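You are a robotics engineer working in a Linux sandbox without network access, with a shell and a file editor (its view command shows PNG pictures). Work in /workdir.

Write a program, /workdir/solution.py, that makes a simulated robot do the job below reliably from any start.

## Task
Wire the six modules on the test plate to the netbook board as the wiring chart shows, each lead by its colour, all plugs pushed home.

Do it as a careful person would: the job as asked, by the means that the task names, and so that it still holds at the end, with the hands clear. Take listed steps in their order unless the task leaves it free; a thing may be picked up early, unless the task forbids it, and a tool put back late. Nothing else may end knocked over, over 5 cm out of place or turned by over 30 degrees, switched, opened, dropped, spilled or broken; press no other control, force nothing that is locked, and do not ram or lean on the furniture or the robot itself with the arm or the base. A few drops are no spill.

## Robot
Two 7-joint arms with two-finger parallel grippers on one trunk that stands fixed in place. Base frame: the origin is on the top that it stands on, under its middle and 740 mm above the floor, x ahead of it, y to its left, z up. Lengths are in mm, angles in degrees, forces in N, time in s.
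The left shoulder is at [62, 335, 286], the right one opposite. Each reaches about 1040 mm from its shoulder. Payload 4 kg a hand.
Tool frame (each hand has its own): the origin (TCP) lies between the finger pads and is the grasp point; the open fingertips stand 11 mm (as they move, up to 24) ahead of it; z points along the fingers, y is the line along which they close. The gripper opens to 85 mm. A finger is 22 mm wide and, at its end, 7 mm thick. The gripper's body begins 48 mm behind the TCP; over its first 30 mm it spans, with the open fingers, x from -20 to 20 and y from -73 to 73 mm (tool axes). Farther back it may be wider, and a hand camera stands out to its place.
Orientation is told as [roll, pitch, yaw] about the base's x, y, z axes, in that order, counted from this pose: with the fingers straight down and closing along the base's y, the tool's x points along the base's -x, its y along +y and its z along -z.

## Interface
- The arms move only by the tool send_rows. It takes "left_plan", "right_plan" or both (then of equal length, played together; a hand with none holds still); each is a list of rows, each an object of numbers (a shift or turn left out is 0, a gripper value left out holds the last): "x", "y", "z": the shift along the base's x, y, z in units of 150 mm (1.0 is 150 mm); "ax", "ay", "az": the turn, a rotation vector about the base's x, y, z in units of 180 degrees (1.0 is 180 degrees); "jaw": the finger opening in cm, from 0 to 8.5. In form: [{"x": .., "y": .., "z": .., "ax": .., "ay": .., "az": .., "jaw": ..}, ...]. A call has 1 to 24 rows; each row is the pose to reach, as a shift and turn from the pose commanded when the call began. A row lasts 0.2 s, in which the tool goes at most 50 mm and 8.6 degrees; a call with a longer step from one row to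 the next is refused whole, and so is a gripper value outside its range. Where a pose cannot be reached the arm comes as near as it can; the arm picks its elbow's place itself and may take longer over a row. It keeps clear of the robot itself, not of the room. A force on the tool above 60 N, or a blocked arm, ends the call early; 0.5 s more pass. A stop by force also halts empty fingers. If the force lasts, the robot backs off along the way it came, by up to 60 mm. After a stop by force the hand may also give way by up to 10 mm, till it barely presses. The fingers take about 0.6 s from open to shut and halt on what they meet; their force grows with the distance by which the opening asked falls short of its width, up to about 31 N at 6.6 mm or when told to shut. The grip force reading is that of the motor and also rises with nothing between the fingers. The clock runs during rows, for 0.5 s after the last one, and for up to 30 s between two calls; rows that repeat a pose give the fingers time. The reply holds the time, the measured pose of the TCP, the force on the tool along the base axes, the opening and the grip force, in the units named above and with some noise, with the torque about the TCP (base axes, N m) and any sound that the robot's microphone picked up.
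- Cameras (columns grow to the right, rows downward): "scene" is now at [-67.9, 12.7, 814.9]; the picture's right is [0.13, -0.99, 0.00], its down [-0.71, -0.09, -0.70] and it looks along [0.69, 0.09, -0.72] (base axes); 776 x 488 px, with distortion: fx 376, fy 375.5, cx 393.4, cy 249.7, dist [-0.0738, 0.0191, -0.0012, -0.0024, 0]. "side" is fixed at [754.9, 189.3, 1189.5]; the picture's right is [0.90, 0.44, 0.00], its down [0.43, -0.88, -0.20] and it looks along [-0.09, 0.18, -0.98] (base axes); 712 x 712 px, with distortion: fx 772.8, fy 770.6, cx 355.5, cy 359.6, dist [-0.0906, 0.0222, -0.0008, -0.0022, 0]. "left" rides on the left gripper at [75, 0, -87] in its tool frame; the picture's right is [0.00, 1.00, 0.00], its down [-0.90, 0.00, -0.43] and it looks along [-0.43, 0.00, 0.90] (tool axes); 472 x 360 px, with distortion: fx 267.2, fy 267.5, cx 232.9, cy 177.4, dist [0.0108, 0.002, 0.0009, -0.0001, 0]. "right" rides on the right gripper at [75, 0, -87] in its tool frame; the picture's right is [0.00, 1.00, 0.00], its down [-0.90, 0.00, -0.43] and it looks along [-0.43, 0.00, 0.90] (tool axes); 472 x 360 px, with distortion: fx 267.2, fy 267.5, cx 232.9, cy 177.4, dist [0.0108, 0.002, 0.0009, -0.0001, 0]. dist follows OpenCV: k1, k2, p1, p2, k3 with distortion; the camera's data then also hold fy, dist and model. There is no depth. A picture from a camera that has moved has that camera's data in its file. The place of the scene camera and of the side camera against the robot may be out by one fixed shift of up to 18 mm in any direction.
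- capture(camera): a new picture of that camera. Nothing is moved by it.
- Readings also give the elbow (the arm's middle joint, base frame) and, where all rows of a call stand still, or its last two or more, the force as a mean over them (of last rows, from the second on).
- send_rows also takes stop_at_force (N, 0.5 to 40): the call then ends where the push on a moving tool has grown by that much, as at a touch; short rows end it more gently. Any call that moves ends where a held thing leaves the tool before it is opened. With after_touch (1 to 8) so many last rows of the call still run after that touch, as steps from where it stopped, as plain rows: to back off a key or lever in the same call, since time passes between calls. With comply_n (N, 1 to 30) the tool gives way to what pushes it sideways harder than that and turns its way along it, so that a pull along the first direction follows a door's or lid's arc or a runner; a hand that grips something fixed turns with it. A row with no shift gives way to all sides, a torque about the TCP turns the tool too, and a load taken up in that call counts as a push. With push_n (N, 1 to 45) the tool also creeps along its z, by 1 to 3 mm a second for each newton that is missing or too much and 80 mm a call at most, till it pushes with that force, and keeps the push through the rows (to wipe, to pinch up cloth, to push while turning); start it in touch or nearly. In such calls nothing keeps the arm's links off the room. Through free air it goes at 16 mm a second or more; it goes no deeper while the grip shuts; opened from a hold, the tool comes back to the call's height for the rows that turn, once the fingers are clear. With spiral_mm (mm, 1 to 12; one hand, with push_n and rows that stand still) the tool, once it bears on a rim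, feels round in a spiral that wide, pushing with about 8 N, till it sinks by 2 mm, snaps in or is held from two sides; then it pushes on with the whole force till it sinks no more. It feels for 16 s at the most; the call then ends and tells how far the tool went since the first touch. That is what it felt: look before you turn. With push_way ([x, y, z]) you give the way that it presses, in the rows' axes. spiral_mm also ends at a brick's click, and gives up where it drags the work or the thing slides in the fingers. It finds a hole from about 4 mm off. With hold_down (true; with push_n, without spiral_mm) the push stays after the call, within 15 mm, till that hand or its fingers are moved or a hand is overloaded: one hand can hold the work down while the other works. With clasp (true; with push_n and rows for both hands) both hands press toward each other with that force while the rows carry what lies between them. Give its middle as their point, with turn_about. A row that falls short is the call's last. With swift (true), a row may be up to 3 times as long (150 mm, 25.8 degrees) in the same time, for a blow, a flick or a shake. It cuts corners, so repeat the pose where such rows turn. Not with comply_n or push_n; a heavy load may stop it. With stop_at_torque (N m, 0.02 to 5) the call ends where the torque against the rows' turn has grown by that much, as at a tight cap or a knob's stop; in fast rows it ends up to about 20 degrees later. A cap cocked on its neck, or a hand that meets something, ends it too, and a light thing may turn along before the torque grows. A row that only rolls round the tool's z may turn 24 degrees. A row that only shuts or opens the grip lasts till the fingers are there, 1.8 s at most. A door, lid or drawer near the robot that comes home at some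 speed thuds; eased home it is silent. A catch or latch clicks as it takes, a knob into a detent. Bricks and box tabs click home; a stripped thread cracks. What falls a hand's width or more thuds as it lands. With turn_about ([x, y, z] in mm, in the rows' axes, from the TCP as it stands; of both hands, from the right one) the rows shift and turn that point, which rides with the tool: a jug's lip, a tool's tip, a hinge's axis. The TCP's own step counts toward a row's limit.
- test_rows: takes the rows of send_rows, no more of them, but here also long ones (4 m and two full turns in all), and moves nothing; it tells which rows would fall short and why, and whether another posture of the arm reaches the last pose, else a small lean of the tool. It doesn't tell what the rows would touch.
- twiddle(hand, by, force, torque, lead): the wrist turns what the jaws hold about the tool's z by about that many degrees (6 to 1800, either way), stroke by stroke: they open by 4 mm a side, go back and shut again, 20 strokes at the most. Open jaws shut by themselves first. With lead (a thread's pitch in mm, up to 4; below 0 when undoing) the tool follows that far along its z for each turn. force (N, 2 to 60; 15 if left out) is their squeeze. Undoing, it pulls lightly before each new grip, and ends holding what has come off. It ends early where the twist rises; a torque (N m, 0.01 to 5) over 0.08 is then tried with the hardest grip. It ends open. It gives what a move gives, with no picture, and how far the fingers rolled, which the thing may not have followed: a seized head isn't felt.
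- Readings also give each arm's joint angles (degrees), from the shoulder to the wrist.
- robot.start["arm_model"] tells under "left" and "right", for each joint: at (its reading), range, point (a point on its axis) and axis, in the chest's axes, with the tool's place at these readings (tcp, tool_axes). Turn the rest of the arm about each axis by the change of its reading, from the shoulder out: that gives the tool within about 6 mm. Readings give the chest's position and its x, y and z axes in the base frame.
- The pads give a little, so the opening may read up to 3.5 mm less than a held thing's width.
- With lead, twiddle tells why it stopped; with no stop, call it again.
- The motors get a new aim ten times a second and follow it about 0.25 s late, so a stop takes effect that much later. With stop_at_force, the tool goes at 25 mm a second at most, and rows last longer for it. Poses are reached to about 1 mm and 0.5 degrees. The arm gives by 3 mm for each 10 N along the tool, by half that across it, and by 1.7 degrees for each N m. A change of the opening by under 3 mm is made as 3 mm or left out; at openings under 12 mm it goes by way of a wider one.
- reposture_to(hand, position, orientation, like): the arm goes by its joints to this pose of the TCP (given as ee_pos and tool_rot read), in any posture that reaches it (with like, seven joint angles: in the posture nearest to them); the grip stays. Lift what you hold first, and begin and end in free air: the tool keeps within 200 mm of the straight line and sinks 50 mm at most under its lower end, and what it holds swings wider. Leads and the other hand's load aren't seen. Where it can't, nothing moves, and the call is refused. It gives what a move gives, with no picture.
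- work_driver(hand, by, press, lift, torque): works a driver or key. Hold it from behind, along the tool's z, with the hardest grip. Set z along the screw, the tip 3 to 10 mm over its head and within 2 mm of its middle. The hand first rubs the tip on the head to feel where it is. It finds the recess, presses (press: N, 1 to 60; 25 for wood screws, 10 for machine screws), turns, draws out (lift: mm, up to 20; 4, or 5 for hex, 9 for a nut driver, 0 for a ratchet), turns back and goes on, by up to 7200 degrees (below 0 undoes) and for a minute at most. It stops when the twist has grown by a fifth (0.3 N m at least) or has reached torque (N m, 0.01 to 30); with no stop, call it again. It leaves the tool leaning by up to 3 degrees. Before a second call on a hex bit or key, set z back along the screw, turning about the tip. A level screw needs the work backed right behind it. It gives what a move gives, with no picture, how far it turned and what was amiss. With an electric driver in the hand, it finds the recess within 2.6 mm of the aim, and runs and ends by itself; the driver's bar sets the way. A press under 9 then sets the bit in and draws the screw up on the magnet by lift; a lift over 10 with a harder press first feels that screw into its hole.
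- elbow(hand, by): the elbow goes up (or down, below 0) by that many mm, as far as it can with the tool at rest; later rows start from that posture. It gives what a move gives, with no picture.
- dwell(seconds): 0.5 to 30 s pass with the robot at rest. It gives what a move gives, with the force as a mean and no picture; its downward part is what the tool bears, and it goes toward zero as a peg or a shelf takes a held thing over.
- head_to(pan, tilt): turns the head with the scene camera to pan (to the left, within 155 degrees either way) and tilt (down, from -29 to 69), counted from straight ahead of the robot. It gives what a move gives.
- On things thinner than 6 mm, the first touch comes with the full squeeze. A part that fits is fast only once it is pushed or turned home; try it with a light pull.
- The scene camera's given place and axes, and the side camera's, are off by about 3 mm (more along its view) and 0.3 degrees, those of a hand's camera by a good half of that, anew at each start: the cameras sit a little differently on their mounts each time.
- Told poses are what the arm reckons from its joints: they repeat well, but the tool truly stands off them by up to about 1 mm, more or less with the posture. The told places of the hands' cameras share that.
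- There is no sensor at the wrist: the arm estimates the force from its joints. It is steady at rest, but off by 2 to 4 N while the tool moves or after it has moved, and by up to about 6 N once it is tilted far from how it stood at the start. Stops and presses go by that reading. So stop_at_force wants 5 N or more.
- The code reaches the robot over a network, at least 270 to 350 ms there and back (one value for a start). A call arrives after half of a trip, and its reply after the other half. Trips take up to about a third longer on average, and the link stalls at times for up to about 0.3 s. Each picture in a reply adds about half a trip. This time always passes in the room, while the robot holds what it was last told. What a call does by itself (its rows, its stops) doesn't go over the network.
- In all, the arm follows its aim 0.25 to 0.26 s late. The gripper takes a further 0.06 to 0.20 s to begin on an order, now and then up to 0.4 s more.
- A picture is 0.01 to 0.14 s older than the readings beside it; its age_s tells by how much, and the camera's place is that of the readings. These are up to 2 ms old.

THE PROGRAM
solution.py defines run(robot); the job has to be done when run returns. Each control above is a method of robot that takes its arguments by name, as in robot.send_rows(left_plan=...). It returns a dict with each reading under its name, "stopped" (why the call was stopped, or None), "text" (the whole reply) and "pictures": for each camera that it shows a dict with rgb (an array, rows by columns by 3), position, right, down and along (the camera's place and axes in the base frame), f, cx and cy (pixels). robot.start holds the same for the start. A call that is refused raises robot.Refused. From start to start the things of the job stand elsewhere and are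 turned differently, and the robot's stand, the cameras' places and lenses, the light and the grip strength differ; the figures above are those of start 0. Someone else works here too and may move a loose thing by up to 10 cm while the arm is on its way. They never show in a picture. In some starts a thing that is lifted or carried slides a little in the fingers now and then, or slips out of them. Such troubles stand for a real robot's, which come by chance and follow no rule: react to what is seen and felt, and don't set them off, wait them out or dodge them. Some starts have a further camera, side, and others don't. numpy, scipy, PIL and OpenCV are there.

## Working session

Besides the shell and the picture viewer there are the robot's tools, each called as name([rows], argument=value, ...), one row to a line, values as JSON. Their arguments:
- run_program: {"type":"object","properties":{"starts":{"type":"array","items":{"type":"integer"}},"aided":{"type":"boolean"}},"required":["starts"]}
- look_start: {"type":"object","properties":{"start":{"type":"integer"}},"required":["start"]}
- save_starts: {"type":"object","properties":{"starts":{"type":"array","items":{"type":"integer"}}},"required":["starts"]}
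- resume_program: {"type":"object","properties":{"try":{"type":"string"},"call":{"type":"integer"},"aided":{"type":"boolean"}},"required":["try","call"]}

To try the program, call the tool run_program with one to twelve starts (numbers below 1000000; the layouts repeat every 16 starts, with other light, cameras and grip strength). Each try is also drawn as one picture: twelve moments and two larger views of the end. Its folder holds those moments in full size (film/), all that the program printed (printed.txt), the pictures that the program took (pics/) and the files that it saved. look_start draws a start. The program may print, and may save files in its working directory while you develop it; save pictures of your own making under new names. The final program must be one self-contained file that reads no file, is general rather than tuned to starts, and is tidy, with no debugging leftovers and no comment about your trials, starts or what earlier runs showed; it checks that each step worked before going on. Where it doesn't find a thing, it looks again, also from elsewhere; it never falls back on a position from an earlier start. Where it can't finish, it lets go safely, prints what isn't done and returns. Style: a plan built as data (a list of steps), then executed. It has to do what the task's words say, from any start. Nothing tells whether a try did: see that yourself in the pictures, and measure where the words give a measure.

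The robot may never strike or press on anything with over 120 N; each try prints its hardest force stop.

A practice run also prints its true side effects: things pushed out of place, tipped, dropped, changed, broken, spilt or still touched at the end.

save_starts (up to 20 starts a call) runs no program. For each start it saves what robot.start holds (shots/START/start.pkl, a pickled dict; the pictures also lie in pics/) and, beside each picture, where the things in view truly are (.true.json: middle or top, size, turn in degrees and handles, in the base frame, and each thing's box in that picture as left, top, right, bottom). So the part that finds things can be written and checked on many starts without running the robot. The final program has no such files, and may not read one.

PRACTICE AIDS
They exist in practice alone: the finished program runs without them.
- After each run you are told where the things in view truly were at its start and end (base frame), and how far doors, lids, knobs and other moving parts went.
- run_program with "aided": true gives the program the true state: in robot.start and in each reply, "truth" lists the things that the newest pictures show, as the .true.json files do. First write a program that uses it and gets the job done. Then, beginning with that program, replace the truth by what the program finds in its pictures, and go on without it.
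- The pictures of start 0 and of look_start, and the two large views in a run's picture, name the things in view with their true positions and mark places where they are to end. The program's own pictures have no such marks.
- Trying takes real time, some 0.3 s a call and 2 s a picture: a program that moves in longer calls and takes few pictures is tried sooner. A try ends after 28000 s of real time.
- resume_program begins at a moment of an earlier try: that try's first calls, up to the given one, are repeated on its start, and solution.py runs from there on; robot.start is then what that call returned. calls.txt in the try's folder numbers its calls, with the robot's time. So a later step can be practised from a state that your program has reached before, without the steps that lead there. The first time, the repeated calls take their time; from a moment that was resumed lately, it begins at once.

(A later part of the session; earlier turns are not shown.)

run_program(starts=[406,407,408,409,410,415,400,401,403,405,411,412], aided=true)

```text
start 406: the program ran to its end; ended at 4337 s after 2035 calls; force stops 0; side effects: none; picture: runs/037_start406/film.png
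truly, at the start (base frame, mm): white lead middle [797.0, 629.0, 2.0]; white plug middle [879.0, 526.0, 5.0], turned 39.0 degrees; white plug middle [714.0, 731.0, 5.0], turned 39.0 degrees; green lead middle [396.0, 159.0, 2.0]; green plug middle [485.0, 58.0, 6.0], turned 42.0 degrees; green plug middle [307.0, 259.0, 6.0], turned 42.0 degrees; blue lead middle [706.0, 618.0, 2.0]; blue plug middle [815.0, 544.0, 5.0], turned 56.0 degrees; blue plug middle [597.0, 691.0, 5.0], turned 56.0 degrees; yellow lead middle [495.0, 232.0, 2.0]; yellow plug middle [596.0, 148.0, 6.0], turned 50.0 degrees; yellow plug middle [394.0, 316.0, 6.0], turned 50.0 degrees; orange lead middle [458.0, 197.0, 2.0]; orange plug middle [550.0, 103.0, 5.0], turned 45.0 degrees; orange plug middle [366.0, 290.0, 5.0], turned 44.0 degrees; red lead middle [841.0, 649.0, 2.0]
truly, at the end (base frame, mm): white lead middle [649.0, 212.0, 10.0]; white plug middle [707.0, 173.0, -51.0], turned 18.0 degrees; white plug middle [588.0, 312.0, 17.0], turned -3.0 degrees; green lead middle [615.0, 323.0, 66.0]; green plug middle [554.0, 323.0, 36.0], turned 106.0 degrees; green plug middle [643.0, 330.0, 36.0], turned -76.0 degrees; blue lead middle [600.0, 337.0, 92.0]; blue plug middle [605.0, 272.0, 38.0], turned 45.0 degrees; blue plug middle [602.0, 372.0, 38.0], turned 45.0 degrees; yellow lead middle [593.0, 443.0, 64.0]; yellow plug middle [561.0, 413.0, 37.0], turned 14.0 degrees; yellow plug middle [644.0, 515.0, 38.0], turned 74.0 degrees; orange lead middle [707.0, 425.0, 53.0]; orange plug middle [688.0, 376.0, 39.0], turned -135.0 degrees; orange plug middle [695.0, 464.0, 38.0], turned 44.0 degrees; red lead middle [687.0, 448.0, 78.0]
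END 10 134:the plug is not in the fingers | 211:the lead had to be laid elsewhere first | 530:injected drop | 603:the arm leant on something | 670:what was seen is not shaped like a plug | 727:what was seen is not shaped like a plug | 806:the plug is not where it was seen | 878:the plug is not where

start 407: the program ran to its end; ended at 8635 s after 4036 calls; force stops 0; side effects: none; picture: runs/037_start407/film.png
truly, at the start (base frame, mm): white lead middle [853.0, 573.0, 2.0]; white plug middle [968.0, 509.0, 5.0], turned 61.0 degrees; white plug middle [738.0, 637.0, 5.0], turned 61.0 degrees; green lead middle [348.0, 227.0, 2.0]; green plug middle [427.0, 118.0, 6.0], turned 36.0 degrees; green plug middle [269.0, 335.0, 6.0], turned 36.0 degrees; blue lead middle [758.0, 577.0, 2.0]; blue plug middle [839.0, 473.0, 5.0], turned 38.0 degrees; blue plug middle [677.0, 680.0, 5.0], turned 38.0 degrees; yellow lead middle [497.0, 234.0, 2.0]; yellow plug middle [586.0, 137.0, 6.0], turned 43.0 degrees; yellow plug middle [408.0, 331.0, 6.0], turned 43.0 degrees; orange lead middle [423.0, 257.0, 2.0]; orange plug middle [509.0, 157.0, 5.0], turned 41.0 degrees; orange plug middle [337.0, 356.0, 5.0], turned 41.0 degrees; red lead middle [813.0, 672.0, 2.0]
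truly, at the end (base frame, mm): white lead middle [683.0, 403.0, 24.0]; white plug middle [677.0, 486.0, 19.0], turned -152.0 degrees; white plug middle [622.0, 299.0, 18.0], turned -148.0 degrees; green lead middle [599.0, 296.0, 55.0]; green plug middle [554.0, 323.0, 35.0], turned 152.0 degrees; green plug middle [643.0, 330.0, 36.0], turned 70.0 degrees; blue lead middle [612.0, 305.0, 53.0]; blue plug middle [602.0, 372.0, 39.0], turned -135.0 degrees; blue plug middle [605.0, 273.0, 39.0], turned 45.0 degrees; yellow lead middle [614.0, 455.0, 82.0]; yellow plug middle [561.0, 412.0, 39.0], turned -105.0 degrees; yellow plug middle [644.0, 515.0, 37.0], turned -45.0 degrees; orange lead middle [718.0, 423.0, 54.0]; orange plug middle [696.0, 465.0, 38.0], turned -136.0 degrees; orange plug middle [689.0, 376.0, 38.0], turned -135.0 degrees; red lead middle [796.0, 432.0, 61.0]
END 9 141:the plug is not in the fingers | 218:the hand has no room | 300:the hand has no room | 374:no plug of the lead is seen where it can | 450:no plug of the lead is seen where it can | 532:no plug of the lead is seen where it can | 606:no plug of the lead is seen where it can | 680:no plug of

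start 408: the program ran to its end; ended at 3846 s after 1789 calls; force stops 1, the hardest at 60 N; side effects: none; picture: runs/037_start408/film.png
truly, at the start (base frame, mm): white lead middle [741.0, 607.0, 2.0]; white plug middle [853.0, 537.0, 5.0], turned 63.0 degrees; white plug middle [639.0, 689.0, 5.0], turned 50.0 degrees; green lead middle [393.0, 158.0, 2.0]; green plug middle [464.0, 44.0, 6.0], turned 32.0 degrees; green plug middle [321.0, 271.0, 6.0], turned 32.0 degrees; blue lead middle [773.0, 559.0, 3.0]; blue plug middle [882.0, 485.0, 5.0], turned 61.0 degrees; blue plug middle [674.0, 645.0, 6.0], turned 45.0 degrees; yellow lead middle [483.0, 254.0, 2.0]; yellow plug middle [569.0, 155.0, 6.0], turned 41.0 degrees; yellow plug middle [395.0, 353.0, 6.0], turned 41.0 degrees; orange lead middle [433.0, 186.0, 2.0]; orange plug middle [504.0, 76.0, 5.0], turned 33.0 degrees; orange plug middle [360.0, 296.0, 5.0], turned 33.0 degrees; red lead middle [765.0, 663.0, 2.0]
truly, at the end (base frame, mm): white lead middle [582.0, 379.0, 87.0]; white plug middle [647.0, 416.0, 38.0], turned -135.0 degrees; white plug middle [503.0, 374.0, 38.0], turned 46.0 degrees; green lead middle [582.0, 310.0, 83.0]; green plug middle [643.0, 330.0, 35.0], turned 15.0 degrees; green plug middle [554.0, 323.0, 36.0], turned -30.0 degrees; blue lead middle [575.0, 333.0, 72.0]; blue plug middle [605.0, 272.0, 38.0], turned 47.0 degrees; blue plug middle [602.0, 371.0, 38.0], turned -135.0 degrees; yellow lead middle [543.0, 536.0, 15.0]; yellow plug middle [526.0, 565.0, 6.0], turned -41.0 degrees; yellow plug middle [507.0, 498.0, 7.0], turned 79.0 degrees; orange lead middle [702.0, 423.0, 55.0]; orange plug middle [688.0, 376.0, 38.0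], turned -134.0 degrees; orange plug middle [695.0, 465.0, 38.0], turned 45.0 degrees; red lead middle [670.0, 449.0, 62.0]
END 10 132:the plug is not in the fingers | 251:the lead had to be laid elsewhere first | 379:the plug does not go home | 514:the arm fell short | 814:injected drop | 883:the free end had to be laid out anew | 1196:the lead had to be laid elsewhere first | 1526:the plug is not in the fingers | 1900:

start 409: the program ran to its end; ended at 6095 s after 2776 calls; force stops 0; side effects: green test lead a on the floor; green test lead b on the floor; picture: runs/037_start409/film.png
truly, at the start (base frame, mm): white lead middle [817.0, 570.0, 2.0]; white plug middle [907.0, 475.0, 5.0], turned 44.0 degrees; white plug middle [719.0, 659.0, 5.0], turned 50.0 degrees; green lead middle [393.0, 270.0, 2.0]; green plug middle [500.0, 190.0, 6.0], turned 52.0 degrees; green plug middle [289.0, 354.0, 6.0], turned 47.0 degrees; blue lead middle [749.0, 596.0, 2.0]; blue plug middle [848.0, 511.0, 5.0], turned 54.0 degrees; blue plug middle [678.0, 703.0, 5.0], turned 20.0 degrees; yellow lead middle [499.0, 224.0, 2.0]; yellow plug middle [588.0, 127.0, 6.0], turned 42.0 degrees; yellow plug middle [410.0, 321.0, 6.0], turned 42.0 degrees; orange lead middle [445.0, 193.0, 3.0]; orange plug middle [522.0, 87.0, 5.0], turned 36.0 degrees; orange plug middle [372.0, 303.0, 5.0], turned 31.0 degrees; red lead middle [866.0, 622.0, 2.0]
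truly, at the end (base frame, mm): white lead middle [403.0, 248.0, 9.0]; white plug middle [386.0, 209.0, 5.0], turned 165.0 degrees; white plug middle [369.0, 341.0, 7.0], turned -163.0 degrees; green lead middle [804.0, 211.0, -734.0]; green plug middle [934.0, 189.0, -734.0], turned 66.0 degrees; green plug middle [707.0, 167.0, -734.0], turned 174.0 degrees; blue lead middle [597.0, 305.0, 58.0]; blue plug middle [602.0, 371.0, 38.0], turned 46.0 degrees; blue plug middle [605.0, 273.0, 39.0], turned 45.0 degrees; yellow lead middle [605.0, 448.0, 70.0]; yellow plug middle [644.0, 516.0, 38.0], turned -106.0 degrees; yellow plug middle [561.0, 412.0, 37.0], turned -75.0 degrees; orange lead middle [695.0, 414.0, 66.0]; orange plug middle [695.0, 465.0, 38.0], turned -136.0 degrees; orange plug middle [689.0, 376.0, 40.0], turned 45.0 degrees; red lead middle [675.0, 445.0, 67.0]
END 8 138:the plug is not in the fingers | 174:the plug is not in the fingers | 324:the plug does not go home | 657:injected drop | 701:what was seen is not shaped like a plug | 902:the plug does not go home | 983:the free end had to be laid out anew | 1150:the free end had to be laid out anew | 119

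start 410: the program ran to its end; ended at 4212 s after 2705 calls; force stops 0; side effects: red test lead b is still touched; picture: runs/037_start410/film.png
truly, at the start (base frame, mm): white lead middle [827.0, 568.0, 2.0]; white plug middle [918.0, 473.0, 5.0], turned 44.0 degrees; white plug middle [735.0, 662.0, 5.0], turned 44.0 degrees; green lead middle [333.0, 262.0, 2.0]; green plug middle [429.0, 168.0, 6.0], turned 46.0 degrees; green plug middle [237.0, 355.0, 6.0], turned 46.0 degrees; blue lead middle [772.0, 565.0, 2.0]; blue plug middle [865.0, 472.0, 5.0], turned 45.0 degrees; blue plug middle [679.0, 657.0, 5.0], turned 45.0 degrees; yellow lead middle [467.0, 261.0, 2.0]; yellow plug middle [569.0, 177.0, 6.0], turned 51.0 degrees; yellow plug middle [365.0, 345.0, 6.0], turned 51.0 degrees; orange lead middle [443.0, 232.0, 2.0]; orange plug middle [540.0, 144.0, 5.0], turned 48.0 degrees; orange plug middle [345.0, 319.0, 5.0], turned 48.0 degrees; red lead middle [753.0, 674.0, 2.0]
truly, at the end (base frame, mm): white lead middle [866.0, 412.0, 8.0]; white plug middle [828.0, 322.0, 9.0], turned 39.0 degrees; white plug middle [947.0, 490.0, 11.0], turned 55.0 degrees; green lead middle [269.0, 298.0, 6.0]; green plug middle [199.0, 342.0, 7.0], turned -159.0 degrees; green plug middle [353.0, 237.0, 7.0], turned 90.0 degrees; blue lead middle [610.0, 363.0, 47.0]; blue plug middle [657.0, 434.0, 20.0], turned 24.0 degrees; blue plug middle [604.0, 273.0, 39.0], turned 44.0 degrees; yellow lead middle [474.0, 272.0, 2.0]; yellow plug middle [572.0, 186.0, 6.0], turned 40.0 degrees; yellow plug middle [365.0, 345.0, 6.0], turned 55.0 degrees; orange lead middle [699.0, 416.0, 48.0]; orange plug middle [688.0, 376.0, 38.0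], turned -135.0 degrees; orange plug middle [695.0, 465.0, 38.0], turned 44.0 degrees; red lead middle [646.0, 525.0, 179.0]
END 2 138:the plug is not in the fingers | 349:the lead had to be laid elsewhere first | 482:the plug does not go home | 534:the plug is not in the fingers | 595:stopped in row 14 (left hand): the arm w | 686:no plug of the lead is seen where it can | 769:the plug is not where it was seen | 859:the

start 415: the program ran to its end; ended at 4817 s after 2209 calls; force stops 0; side effects: none; picture: runs/037_start415/film.png
truly, at the start (base frame, mm): white lead middle [800.0, 583.0, 2.0]; white plug middle [884.0, 482.0, 5.0], turned 37.0 degrees; white plug middle [721.0, 687.0, 5.0], turned 32.0 degrees; green lead middle [387.0, 228.0, 2.0]; green plug middle [482.0, 134.0, 6.0], turned 42.0 degrees; green plug middle [289.0, 319.0, 6.0], turned 44.0 degrees; blue lead middle [737.0, 544.0, 2.0]; blue plug middle [840.0, 462.0, 5.0], turned 52.0 degrees; blue plug middle [633.0, 625.0, 5.0], turned 52.0 degrees; yellow lead middle [447.0, 280.0, 2.0]; yellow plug middle [527.0, 176.0, 6.0], turned 38.0 degrees; yellow plug middle [366.0, 383.0, 6.0], turned 38.0 degrees; orange lead middle [429.0, 182.0, 4.0]; orange plug middle [509.0, 78.0, 5.0], turned 39.0 degrees; orange plug middle [350.0, 287.0, 5.0], turned 37.0 degrees; red lead middle [801.0, 636.0, 3.0]
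truly, at the end (base frame, mm): white lead middle [714.0, 393.0, 22.0]; white plug middle [772.0, 497.0, 13.0], turned 162.0 degrees; white plug middle [636.0, 288.0, 13.0], turned 141.0 degrees; green lead middle [601.0, 337.0, 80.0]; green plug middle [643.0, 330.0, 35.0], turned -74.0 degrees; green plug middle [554.0, 323.0, 36.0], turned -75.0 degrees; blue lead middle [606.0, 327.0, 70.0]; blue plug middle [605.0, 273.0, 39.0], turned -135.0 degrees; blue plug middle [602.0, 371.0, 38.0], turned -135.0 degrees; yellow lead middle [607.0, 437.0, 76.0]; yellow plug middle [562.0, 412.0, 38.0], turned 15.0 degrees; yellow plug middle [644.0, 515.0, 38.0], turned 73.0 degrees; orange lead middle [696.0, 399.0, 58.0]; orange plug middle [695.0, 465.0, 38.0], turned -136.0 degrees; orange plug middle [688.0, 375.0, 38.0], turned 45.0 degrees; red lead middle [681.0, 451.0, 77.0]
END 10 235:injected drop | 325:the free end had to be laid out anew | 350:no clear way | 404:no clear way | 506:the free end had to be laid out anew | 704:the lead had to be laid elsewhere first | 921:the plug does not go home | 1009:the free end had to be laid out anew | 1074:the plug is not in the

start 400: the program ran to its end; ended at 3669 s after 1724 calls; force stops 0; side effects: none; picture: runs/037_start400/film.png
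truly, at the start (base frame, mm): white lead middle [824.0, 570.0, 2.0]; white plug middle [904.0, 465.0, 5.0], turned 37.0 degrees; white plug middle [744.0, 674.0, 5.0], turned 37.0 degrees; green lead middle [368.0, 275.0, 2.0]; green plug middle [442.0, 163.0, 6.0], turned 33.0 degrees; green plug middle [295.0, 387.0, 6.0], turned 32.0 degrees; blue lead middle [754.0, 578.0, 2.0]; blue plug middle [854.0, 494.0, 5.0], turned 50.0 degrees; blue plug middle [653.0, 662.0, 5.0], turned 50.0 degrees; yellow lead middle [464.0, 286.0, 2.0]; yellow plug middle [539.0, 178.0, 6.0], turned 35.0 degrees; yellow plug middle [389.0, 394.0, 6.0], turned 35.0 degrees; orange lead middle [423.0, 181.0, 3.0]; orange plug middle [480.0, 63.0, 5.0], turned 28.0 degrees; orange plug middle [380.0, 305.0, 5.0], turned 14.0 degrees; red lead middle [790.0, 663.0, 2.0]
truly, at the end (base frame, mm): white lead middle [539.0, 511.0, 24.0]; white plug middle [631.0, 473.0, 31.0], turned -45.0 degrees; white plug middle [486.0, 621.0, 9.0], turned 174.0 degrees; green lead middle [593.0, 301.0, 63.0]; green plug middle [643.0, 330.0, 35.0], turned 105.0 degrees; green plug middle [554.0, 323.0, 35.0], turned 15.0 degrees; blue lead middle [593.0, 304.0, 63.0]; blue plug middle [602.0, 371.0, 38.0], turned 45.0 degrees; blue plug middle [605.0, 272.0, 38.0], turned 45.0 degrees; yellow lead middle [597.0, 450.0, 78.0]; yellow plug middle [644.0, 515.0, 37.0], turned -91.0 degrees; yellow plug middle [561.0, 412.0, 37.0], turned -165.0 degrees; orange lead middle [708.0, 410.0, 55.0]; orange plug middle [688.0, 375.0, 38.0], turned -136.0 degrees; orange plug middle [695.0, 464.0, 39.0], turned 44.0 degrees; red lead middle [681.0, 436.0, 67.0]
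END 10 201:injected drop | 270:the free end had to be laid out anew | 651:the plug is not in the fingers | 692:the plug is not where it was seen | 742:what was seen is not shaped like a plug | 787:the plug is not where it was seen | 837:the plug is not where it was seen | 891:the plug is not where i

start 401: the program ran to its end; ended at 3999 s after 1955 calls; force stops 0; side effects: none; picture: runs/037_start401/film.png
truly, at the start (base frame, mm): white lead middle [830.0, 602.0, 2.0]; white plug middle [899.0, 490.0, 5.0], turned 32.0 degrees; white plug middle [760.0, 714.0, 5.0], turned 32.0 degrees; green lead middle [368.0, 246.0, 2.0]; green plug middle [470.0, 159.0, 6.0], turned 50.0 degrees; green plug middle [265.0, 332.0, 6.0], turned 50.0 degrees; blue lead middle [774.0, 559.0, 2.0]; blue plug middle [868.0, 467.0, 5.0], turned 46.0 degrees; blue plug middle [680.0, 650.0, 5.0], turned 46.0 degrees; yellow lead middle [489.0, 249.0, 2.0]; yellow plug middle [578.0, 152.0, 6.0], turned 43.0 degrees; yellow plug middle [399.0, 346.0, 6.0], turned 43.0 degrees; orange lead middle [406.0, 256.0, 2.0]; orange plug middle [505.0, 169.0, 5.0], turned 49.0 degrees; orange plug middle [306.0, 342.0, 5.0], turned 49.0 degrees; red lead middle [730.0, 660.0, 2.0]
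truly, at the end (base frame, mm): white lead middle [579.0, 405.0, 90.0]; white plug middle [647.0, 416.0, 39.0], turned -135.0 degrees; white plug middle [503.0, 374.0, 38.0], turned -135.0 degrees; green lead middle [605.0, 313.0, 65.0]; green plug middle [554.0, 323.0, 36.0], turned -90.0 degrees; green plug middle [643.0, 330.0, 35.0], turned 106.0 degrees; blue lead middle [596.0, 329.0, 72.0]; blue plug middle [602.0, 371.0, 38.0], turned 46.0 degrees; blue plug middle [604.0, 272.0, 38.0], turned 45.0 degrees; yellow lead middle [621.0, 504.0, 22.0]; yellow plug middle [673.0, 497.0, 16.0], turned 83.0 degrees; yellow plug middle [613.0, 529.0, 16.0], turned 31.0 degrees; orange lead middle [705.0, 416.0, 51.0]; orange plug middle [695.0, 465.0, 38.0], turned -135.0 degrees; orange plug middle [688.0, 376.0, 38.0], turned 45.0 degrees; red lead middle [673.0, 438.0, 66.0]
END 10 208:injected drop | 299:the free end had to be laid out anew | 437:the plug is not in the fingers | 798:the arm leant on something | 924:the hand has no room | 945:the hand has no room | 1022:the free end had to be laid out anew | 1044:the plug is not where it was seen | 1078:the plug is not

start 403: the program ran to its end; ended at 4532 s after 2125 calls; force stops 0; side effects: none; picture: runs/037_start403/film.png
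truly, at the start (base frame, mm): white lead middle [801.0, 580.0, 2.0]; white plug middle [895.0, 488.0, 5.0], turned 46.0 degrees; white plug middle [707.0, 672.0, 5.0], turned 46.0 degrees; green lead middle [383.0, 184.0, 2.0]; green plug middle [474.0, 86.0, 6.0], turned 43.0 degrees; green plug middle [292.0, 282.0, 6.0], turned 43.0 degrees; blue lead middle [710.0, 602.0, 2.0]; blue plug middle [796.0, 502.0, 5.0], turned 41.0 degrees; blue plug middle [624.0, 701.0, 5.0], turned 41.0 degrees; yellow lead middle [433.0, 273.0, 3.0]; yellow plug middle [527.0, 180.0, 6.0], turned 45.0 degrees; yellow plug middle [339.0, 365.0, 6.0], turned 45.0 degrees; orange lead middle [470.0, 225.0, 2.0]; orange plug middle [581.0, 154.0, 5.0], turned 58.0 degrees; orange plug middle [359.0, 295.0, 5.0], turned 58.0 degrees; red lead middle [849.0, 651.0, 2.0]
truly, at the end (base frame, mm): white lead middle [666.0, 395.0, 48.0]; white plug middle [637.0, 433.0, 40.0], turned -126.0 degrees; white plug middle [706.0, 304.0, 15.0], turned -153.0 degrees; green lead middle [601.0, 312.0, 76.0]; green plug middle [643.0, 330.0, 35.0], turned -75.0 degrees; green plug middle [554.0, 323.0, 36.0], turned 15.0 degrees; blue lead middle [589.0, 340.0, 60.0]; blue plug middle [605.0, 272.0, 38.0], turned -134.0 degrees; blue plug middle [602.0, 371.0, 38.0], turned -135.0 degrees; yellow lead middle [596.0, 446.0, 74.0]; yellow plug middle [561.0, 412.0, 38.0], turned 17.0 degrees; yellow plug middle [644.0, 515.0, 39.0], turned 164.0 degrees; orange lead middle [697.0, 402.0, 55.0]; orange plug middle [688.0, 376.0, 38.0], turned -135.0 degrees; orange plug middle [695.0, 465.0, 38.0], turned 44.0 degrees; red lead middle [666.0, 435.0, 68.0]
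END 10 244:the lead had to be laid elsewhere first | 501:the plug is not in the fingers | 717:the free end had to be laid out anew | 777:the free end had to be laid out anew | 813:the plug is not where it was seen | 839:the plug is not where it was seen | 906:the lead had to be laid elsewhere first

start 405: the program ran to its end; ended at 3080 s after 1476 calls; force stops 0; side effects: none; picture: runs/037_start405/film.png
truly, at the start (base frame, mm): white lead middle [836.0, 573.0, 2.0]; white plug middle [929.0, 479.0, 5.0], turned 45.0 degrees; white plug middle [743.0, 666.0, 5.0], turned 45.0 degrees; green lead middle [340.0, 259.0, 2.0]; green plug middle [447.0, 178.0, 6.0], turned 53.0 degrees; green plug middle [233.0, 339.0, 6.0], turned 53.0 degrees; blue lead middle [748.0, 598.0, 2.0]; blue plug middle [826.0, 492.0, 5.0], turned 37.0 degrees; blue plug middle [669.0, 703.0, 5.0], turned 37.0 degrees; yellow lead middle [468.0, 255.0, 2.0]; yellow plug middle [562.0, 162.0, 6.0], turned 45.0 degrees; yellow plug middle [374.0, 347.0, 6.0], turned 45.0 degrees; orange lead middle [431.0, 217.0, 2.0]; orange plug middle [529.0, 129.0, 5.0], turned 48.0 degrees; orange plug middle [333.0, 305.0, 5.0], turned 48.0 degrees; red lead middle [785.0, 656.0, 2.0]
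truly, at the end (base frame, mm): white lead middle [591.0, 395.0, 72.0]; white plug middle [503.0, 374.0, 38.0], turned -134.0 degrees; white plug middle [647.0, 416.0, 39.0], turned 45.0 degrees; green lead middle [595.0, 308.0, 64.0]; green plug middle [554.0, 323.0, 35.0], turned -46.0 degrees; green plug middle [643.0, 330.0, 36.0], turned -16.0 degrees; blue lead middle [608.0, 317.0, 56.0]; blue plug middle [604.0, 272.0, 38.0], turned -135.0 degrees; blue plug middle [602.0, 371.0, 38.0], turned 44.0 degrees; yellow lead middle [615.0, 449.0, 76.0]; yellow plug middle [561.0, 412.0, 37.0], turned 105.0 degrees; yellow plug middle [644.0, 516.0, 38.0], turned 165.0 degrees; orange lead middle [708.0, 408.0, 55.0]; orange plug middle [688.0, 376.0, 38.0], turned -135.0 degrees; orange plug middle [695.0, 464.0, 38.0], turned 44.0 degrees; red lead middle [681.0, 448.0, 75.0]
END 12 259:the arm fell short | 330:the lead had to be laid elsewhere first | 456:the plug is not where it was seen | 478:the plug is not where it was seen | 561:the free end had to be laid out anew | 724:the plug did not find the hole and was p | 885:the plug is not in the fingers | 918:what was se

start 411: the program ran to its end; ended at 2631 s after 1255 calls; force stops 0; side effects: none; picture: runs/037_start411/film.png
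truly, at the start (base frame, mm): white lead middle [821.0, 557.0, 2.0]; white plug middle [913.0, 463.0, 5.0], turned 45.0 degrees; white plug middle [729.0, 651.0, 5.0], turned 45.0 degrees; green lead middle [388.0, 273.0, 2.0]; green plug middle [463.0, 162.0, 6.0], turned 34.0 degrees; green plug middle [312.0, 384.0, 6.0], turned 34.0 degrees; blue lead middle [766.0, 550.0, 2.0]; blue plug middle [859.0, 457.0, 5.0], turned 45.0 degrees; blue plug middle [673.0, 642.0, 5.0], turned 45.0 degrees; yellow lead middle [454.0, 289.0, 2.0]; yellow plug middle [546.0, 195.0, 6.0], turned 45.0 degrees; yellow plug middle [361.0, 382.0, 6.0], turned 44.0 degrees; orange lead middle [460.0, 209.0, 2.0]; orange plug middle [543.0, 106.0, 5.0], turned 39.0 degrees; orange plug middle [377.0, 310.0, 5.0], turned 39.0 degrees; red lead middle [827.0, 600.0, 2.0]
truly, at the end (base frame, mm): white lead middle [587.0, 396.0, 70.0]; white plug middle [504.0, 375.0, 38.0], turned -135.0 degrees; white plug middle [647.0, 417.0, 38.0], turned 45.0 degrees; green lead middle [599.0, 309.0, 59.0]; green plug middle [554.0, 323.0, 35.0], turned -45.0 degrees; green plug middle [643.0, 330.0, 35.0], turned -15.0 degrees; blue lead middle [603.0, 308.0, 56.0]; blue plug middle [602.0, 371.0, 38.0], turned 45.0 degrees; blue plug middle [605.0, 272.0, 38.0], turned 46.0 degrees; yellow lead middle [608.0, 447.0, 80.0]; yellow plug middle [561.0, 412.0, 37.0], turned 120.0 degrees; yellow plug middle [644.0, 515.0, 37.0], turned 165.0 degrees; orange lead middle [675.0, 403.0, 65.0]; orange plug middle [695.0, 464.0, 38.0], turned 46.0 degrees; orange plug middle [688.0, 376.0, 38.0], turned 45.0 degrees; red lead middle [663.0, 424.0, 69.0]
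END 12 270:the lead had to be laid elsewhere first | 559:injected drop | 637:the free end had to be laid out anew | 903:the plug is not in the fingers | 962:the plug is not where it was seen | 1028:the plug is not where it was seen | 1098:the hand has no room | 1169:no plug of the lead is seen where

start 412: the program ran to its end; ended at 3875 s after 1749 calls; force stops 0; side effects: none; picture: runs/037_start412/film.png
truly, at the start (base frame, mm): white lead middle [815.0, 584.0, 2.0]; white plug middle [915.0, 497.0, 5.0], turned 49.0 degrees; white plug middle [716.0, 670.0, 5.0], turned 49.0 degrees; green lead middle [382.0, 192.0, 2.0]; green plug middle [489.0, 111.0, 6.0], turned 53.0 degrees; green plug middle [275.0, 272.0, 6.0], turned 53.0 degrees; blue lead middle [770.0, 552.0, 2.0]; blue plug middle [856.0, 453.0, 5.0], turned 41.0 degrees; blue plug middle [684.0, 652.0, 5.0], turned 41.0 degrees; yellow lead middle [390.0, 312.0, 2.0]; yellow plug middle [499.0, 237.0, 6.0], turned 55.0 degrees; yellow plug middle [282.0, 387.0, 6.0], turned 55.0 degrees; orange lead middle [492.0, 218.0, 2.0]; orange plug middle [609.0, 158.0, 5.0], turned 63.0 degrees; orange plug middle [375.0, 277.0, 5.0], turned 63.0 degrees; red lead middle [863.0, 627.0, 2.0]
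truly, at the end (base frame, mm): white lead middle [577.0, 405.0, 72.0]; white plug middle [647.0, 417.0, 38.0], turned -134.0 degrees; white plug middle [503.0, 374.0, 38.0], turned -135.0 degrees; green lead middle [582.0, 332.0, 78.0]; green plug middle [643.0, 330.0, 36.0], turned -74.0 degrees; green plug middle [554.0, 323.0, 36.0], turned -90.0 degrees; blue lead middle [619.0, 305.0, 62.0]; blue plug middle [605.0, 272.0, 38.0], turned -135.0 degrees; blue plug middle [602.0, 371.0, 38.0], turned 44.0 degrees; yellow lead middle [584.0, 451.0, 59.0]; yellow plug middle [561.0, 412.0, 37.0], turned -90.0 degrees; yellow plug middle [644.0, 515.0, 38.0], turned -150.0 degrees; orange lead middle [708.0, 407.0, 56.0]; orange plug middle [695.0, 464.0, 38.0], turned -137.0 degrees; orange plug middle [688.0, 375.0, 39.0], turned 45.0 degrees; red lead middle [794.0, 484.0, 45.0]
END 11 210:the arm fell short | 570:the plug is not in the fingers | 928:injected drop | 1006:the free end had to be laid out anew | 1263:injected drop | 1309:the plug is not in the fingers | 1355:the plug is not in the fingers | 1406:the plug is not in the fingers | 1455:the plug is not in the fing
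```

```bash
cd /workdir; cat lg.sh; for s in 406 400; do echo "#### $s"; grep -E "^==|INJECT|^Trying|Not done|^\{|aside|lay anew" runs/037_start$s/log.txt | sed 's/Trying to wire the //;s/np.str_//g' | cut -c1-110 | uniq -c | sed 's/^ *1 //'; done
```

```text
#!/bin/bash
# lg.sh RUN FROM TO : short log
sed -n "/$2/,/$3/p" runs/$1*/log.txt | grep -v "^Trying" | grep -v "^   at hover" | sed -e 's/^   push .* \(\S*\/\S* \S*\/\S*\) \[/   push ..\1 [/' | sed -e 's/ < wire < carry_out//' | cut -c1-210
#### 406
{'red': ('pivot1'), 'orange': ('drop2'), 'yellow': ('pivot2'), 'green': ('drop1'), 'blue': ('drop1'), 'white':
== find the plate 0.0
== read the chart 6.2
== measure the sockets 18.9
== look the bench over 42.8
== wire the blue lead 56.1
INJECT drop at [119. 110. 282.] 101 6 129.7
blue lead: the plug is not in the fingers
   aside Pose(place=array([ 69.67345262, 180.        ,  25.60018777]), heading=180, lean=25)
blue lead: the lead had to be laid elsewhere first
== wire the white lead 400.5
INJECT drop at [ 31. -24. 171.] 206 -12 526.0
white lead: injected drop
   lay anew
   aside Pose(place=array([251.65886689,  34.44726633,  25.2465914 ]), heading=120, lean=-58)
white lead: the arm leant on something
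TROUBLE 602.7 halt < go < go < lay_aside < lay_anew < second_end [178. 150. 187.] 119 -55 gap 17.2
      2 white lead: what was seen is not shaped like a plug
      3 white lead: the plug is not where it was seen
white lead: no clear way
== wire the orange lead 1044.1
INJECT drop at [168.   5. 164.] 197 -19 1161.6
orange lead: injected drop
   lay anew
orange lead: the free end had to be laid out anew
   lay anew
   aside Pose(place=array([251.65886689,  34.44726633,  25.2465914 ]), heading=120, lean=-58)
orange lead: the free end had to be laid out anew
== wire the green lead 1492.0
INJECT drop at [-324.   18.  252.] 277 -31 1566.2
green lead: the plug is not in the fingers
== wire the red lead 1735.3
INJECT pivot -13
red lead: the plug does not go home
== wire the yellow lead 2226.9
INJECT pivot 13
yellow lead: the plug did not find the hole and was put back
== look the plugs over 2543.8
== wire the orange lead 2556.3
== wire the blue lead 2556.3
== wire the green lead 2556.3
== wire the red lead 2556.3
== wire the yellow lead 2556.3
== wire the white lead 2556.3
white lead: what was seen is not shaped like a plug
      2 white lead: the plug is not where it was seen
white lead: what was seen is not shaped like a plug
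      4 white lead: the plug is not where it was seen
== look the plugs over 3121.2
== wire the orange lead 3133.8
== wire the blue lead 3133.8
== wire the green lead 3133.8
== wire the red lead 3133.8
== wire the yellow lead 3133.8
== wire the white lead 3133.8
white lead: what was seen is not shaped like a plug
white lead: the plug is not where it was seen
white lead: what was seen is not shaped like a plug
white lead: no clear way
white lead: what was seen is not shaped like a plug
white lead: the plug is not where it was seen
white lead: no plug of the lead is seen where it can be gripped
white lead: the plug is not where it was seen
== look the plugs over 3731.9
== wire the orange lead 3744.5
== wire the blue lead 3744.5
== wire the green lead 3744.5
== wire the red lead 3744.5
== wire the yellow lead 3744.5
== wire the white lead 3744.5
white lead: what was seen is not shaped like a plug
white lead: the plug is not where it was seen
white lead: what was seen is not shaped like a plug
white lead: the plug is not in the fingers
      2 white lead: no plug of the lead is seen where it can be gripped
      2 white lead: the plug is not where it was seen
== look the plugs over 4316.9
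Not done: the white lead is not in D.
Not done: the white lead is not in CAMERA.
#### 400
{'red': ('drop1'), 'orange': ('drop2'), 'yellow': ('pivot2'), 'green': ('drop2'), 'blue': ('pivot1'), 'white':
== find the plate 0.0
== read the chart 6.2
== measure the sockets 18.8
== look the bench over 43.4
== wire the orange lead 56.4
INJECT drop at [114. -43. 170.] 199 -14 197.1
orange lead: injected drop
   lay anew
orange lead: the free end had to be laid out anew
== wire the blue lead 382.1
INJECT pivot 7
== wire the white lead 594.9
INJECT drop at [ 61.  51. 328.] 112 -6 646.9
white lead: the plug is not in the fingers
white lead: the plug is not where it was seen
white lead: what was seen is not shaped like a plug
      3 white lead: the plug is not where it was seen
      2 white lead: what was seen is not shaped like a plug
== wire the green lead 1020.0
INJECT drop at [-51. -68. 152.] 60 44 1175.4
green lead: injected drop
== wire the red lead 1307.8
INJECT drop at [144.  29. 284.] 37 16 1403.9
red lead: the plug is not in the fingers
   aside Pose(place=array([-349.67345262, -140.        ,   29.60018777]), heading=0, lean=25)
red lead: the lead had to be laid elsewhere first
== wire the yellow lead 1692.9
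INJECT pivot 9
yellow lead: the plug did not find the hole and was put back
== look the plugs over 2025.9
== wire the orange lead 2038.3
== wire the blue lead 2038.3
== wire the white lead 2038.3
      2 white lead: the plug is not where it was seen
      4 white lead: what was seen is not shaped like a plug
white lead: the plug is not in the fingers
white lead: the plug is not where it was seen
== wire the green lead 2566.7
== wire the red lead 2566.7
== wire the yellow lead 2566.7
== look the plugs over 2566.7
== wire the orange lead 2580.8
== wire the blue lead 2580.8
== wire the white lead 2580.8
white lead: what was seen is not shaped like a plug
white lead: the plug is not where it was seen
white lead: what was seen is not shaped like a plug
      2 white lead: the plug is not where it was seen
white lead: the plug is not in the fingers
white lead: what was seen is not shaped like a plug
white lead: the plug is not where it was seen
== wire the green lead 3069.1
== wire the red lead 3069.1
== wire the yellow lead 3069.1
== look the plugs over 3069.1
== wire the orange lead 3081.8
== wire the blue lead 3081.8
== wire the white lead 3081.8
      3 white lead: what was seen is not shaped like a plug
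white lead: the plug is not in the fingers
white lead: the plug is not where it was seen
white lead: what was seen is not shaped like a plug
white lead: the plug is not in the fingers
white lead: what was seen is not shaped like a plug
== wire the green lead 3648.8
== wire the red lead 3648.8
== wire the yellow lead 3648.8
== look the plugs over 3648.8
Not done: the white lead is not in CAMERA.
Not done: the white lead is not in D.
```

View /workdir/runs/037_start406/film.png

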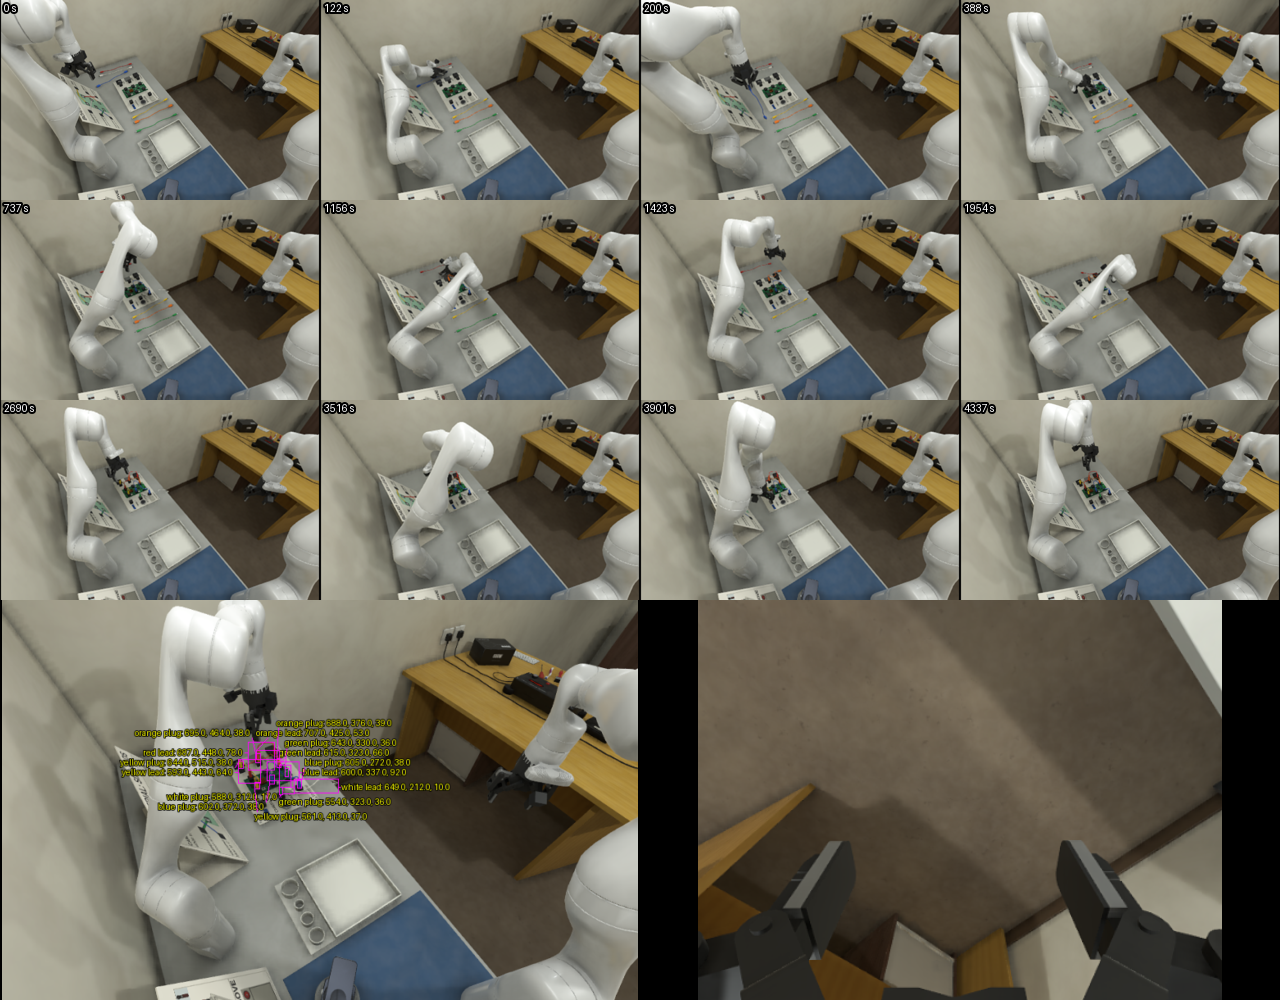

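```bash
cd /workdir && cat > fi.py <<'E'
import sys,glob,re
for f in sorted(glob.glob(f'runs/{sys.argv[1]}_*/log.txt')):
    L=open(f).read().split('\n');F=dict(re.findall(r"'(\w+)': np.str_\('(\w+)'\)",L[0]));cur=None;T={}
    for l in L:
        m=re.match(r'== wire the (\w+)',l)
        if m: cur=m[1];T.setdefault(cur,[])
        elif l.startswith('INJECT pivot'): T[cur].append(l.split()[-1])
        elif l.startswith('INJECT'): T[cur].append('DROP')
        elif l.startswith('Trying to wire'):
            w=l.split(': ',1)[1]
            k={'not in the fing':'miss','laid elsewhere':'aside','injected':'','leant':'LEANT','not shaped':'shape','not where':'gone','no clear':'way','laid out anew':'anew','not go home':'STUCK','put back':'back','no room':'room','no plug of':'none','fell short':'SHORT','stopped':'STOP','pulled a plug':'POP'}
            T[cur].append(next((v for a,v in k.items() if a in w),w[:20]))
    bad={l.split()[3] for l in L if l.startswith('Not done')}
    print(f[14:17])
    for c,t in T.items():
        t=[x for x in t if x];print('  ','FAIL' if c in bad else '    ',c[:3],F.get(c,''),' '.join(t[:12]),'...' if len(t)>12 else '')
E
python3 fi.py 037
```

```text
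400
        ora drop2 DROP anew 
        blu pivot1 7 
   FAIL whi drop1 DROP miss gone shape gone gone gone shape shape gone gone shape ...
        gre drop2 DROP 
        red drop1 DROP miss aside 
        yel pivot2 9 back 
401
        blu drop2 DROP anew 
        whi drop1 DROP miss 
        ora pivot1 -11 LEANT room room anew gone gone anew miss 
        gre drop1 DROP miss 
        red pivot2 10 
   FAIL yel drop2 DROP anew gone gone anew anew anew gone gone gone gone aside ...
403
        ora pivot1 10 aside 
        blu drop1 DROP miss anew anew gone gone aside 
   FAIL whi drop2 DROP gone gone shape anew miss LEANT it found no way ther gone gone gone shape ...
        gre pivot2 aside 8 back 
        red drop1 DROP miss 
        yel drop2 DROP gone anew 
405
        blu pivot1 -13 SHORT aside gone gone anew back 
        whi drop1 DROP miss shape shape shape shape miss shape shape way way way ...
        ora drop2 DROP anew 
        gre pivot2 12 back 
        red drop1 DROP miss aside 
        yel drop2 DROP anew 
406
        blu drop1 DROP miss aside 
   FAIL whi drop2 DROP LEANT shape shape gone gone gone way shape gone gone shape ...
        ora drop2 DROP anew anew 
        gre drop1 DROP miss 
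        red pivot1 -13 STUCK 
        yel pivot2 13 back 
407
        blu drop1 DROP miss room room none none none none none room room none ...
   FAIL whi drop2 DROP shape LEANT shape shape shape shape shape gone gone shape gone ...
        ora drop1 DROP miss room room none none none none none miss 
        gre pivot2 -13 
   FAIL red pivot1 7 aside LEANT LEANT way way way way SHORT miss miss anew ...
        yel drop2 SHORT SHORT DROP anew LEANT shape aside gone miss anew anew 
408
        blu drop1 DROP miss aside STUCK SHORT 
        whi pivot2 -10 
        ora drop2 DROP anew 
        gre pivot1 11 aside 
        red drop1 DROP miss 
   FAIL yel drop2 DROP SHORT anew room room anew gone gone gone gone anew anew ...
409
        blu drop1 DROP miss miss STUCK 
   FAIL whi drop2 DROP shape STUCK anew anew STOP miss miss shape shape gone miss ...
        ora drop2 DROP 
   FAIL gre drop1 DROP miss gone gone shape gone none gone none none shape shape ...
        red pivot2 -7 
        yel pivot1 -8 
410
   FAIL blu drop1 DROP miss aside STUCK miss STOP none gone room row 1 steps farther  row 1 steps farther  row 1 steps farther  ...
   FAIL whi drop1 DROP miss gone gone SHORT shape anew aside anew row 1 steps farther  row 1 steps farther  row 1 steps farther  ...
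        ora pivot2 9 back 
   FAIL gre drop2 aside DROP miss miss anew miss miss anew row 1 steps farther  row 1 steps farther  row 1 steps farther  row 1 steps farther  ...
   FAIL red drop2 DROP anew anew anew LEANT row 1 steps farther  row 1 steps farther  row 1 steps farther  row 1 steps farther  row 1 steps farther  row 1 steps farther  row 1 steps farther  ...
   FAIL yel pivot1 row 1 steps farther  row 1 steps farther  row 1 steps farther  row 1 steps farther  row 1 steps farther  row 1 steps farther  row 1 steps farther  row 1 steps farther  row 1 steps farther  row 1 steps farther  row 1 steps farther  row 1 steps farther  ...
411
        blu pivot1 9 aside 
        whi drop2 DROP anew 
        ora drop1 DROP miss gone gone room none none none gone miss aside 
        gre pivot2 10 
        red drop1 DROP miss 
        yel drop2 DROP anew 
412
        blu pivot1 -8 SHORT 
        whi drop1 DROP miss 
        ora drop2 DROP anew 
        gre drop2 DROP miss miss miss miss shape miss miss anew 
   FAIL red pivot2 -12 SHORT miss miss miss miss miss miss miss miss miss miss ...
        yel drop1 DROP miss 
415
        blu drop2 DROP anew way way anew aside STUCK anew 
   FAIL whi drop1 DROP miss shape shape shape gone gone shape none shape gone gone ...
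        ora pivot1 -9 
        gre drop2 DROP anew 
        red drop1 DROP miss anew anew 
        yel pivot2 12 back 
```

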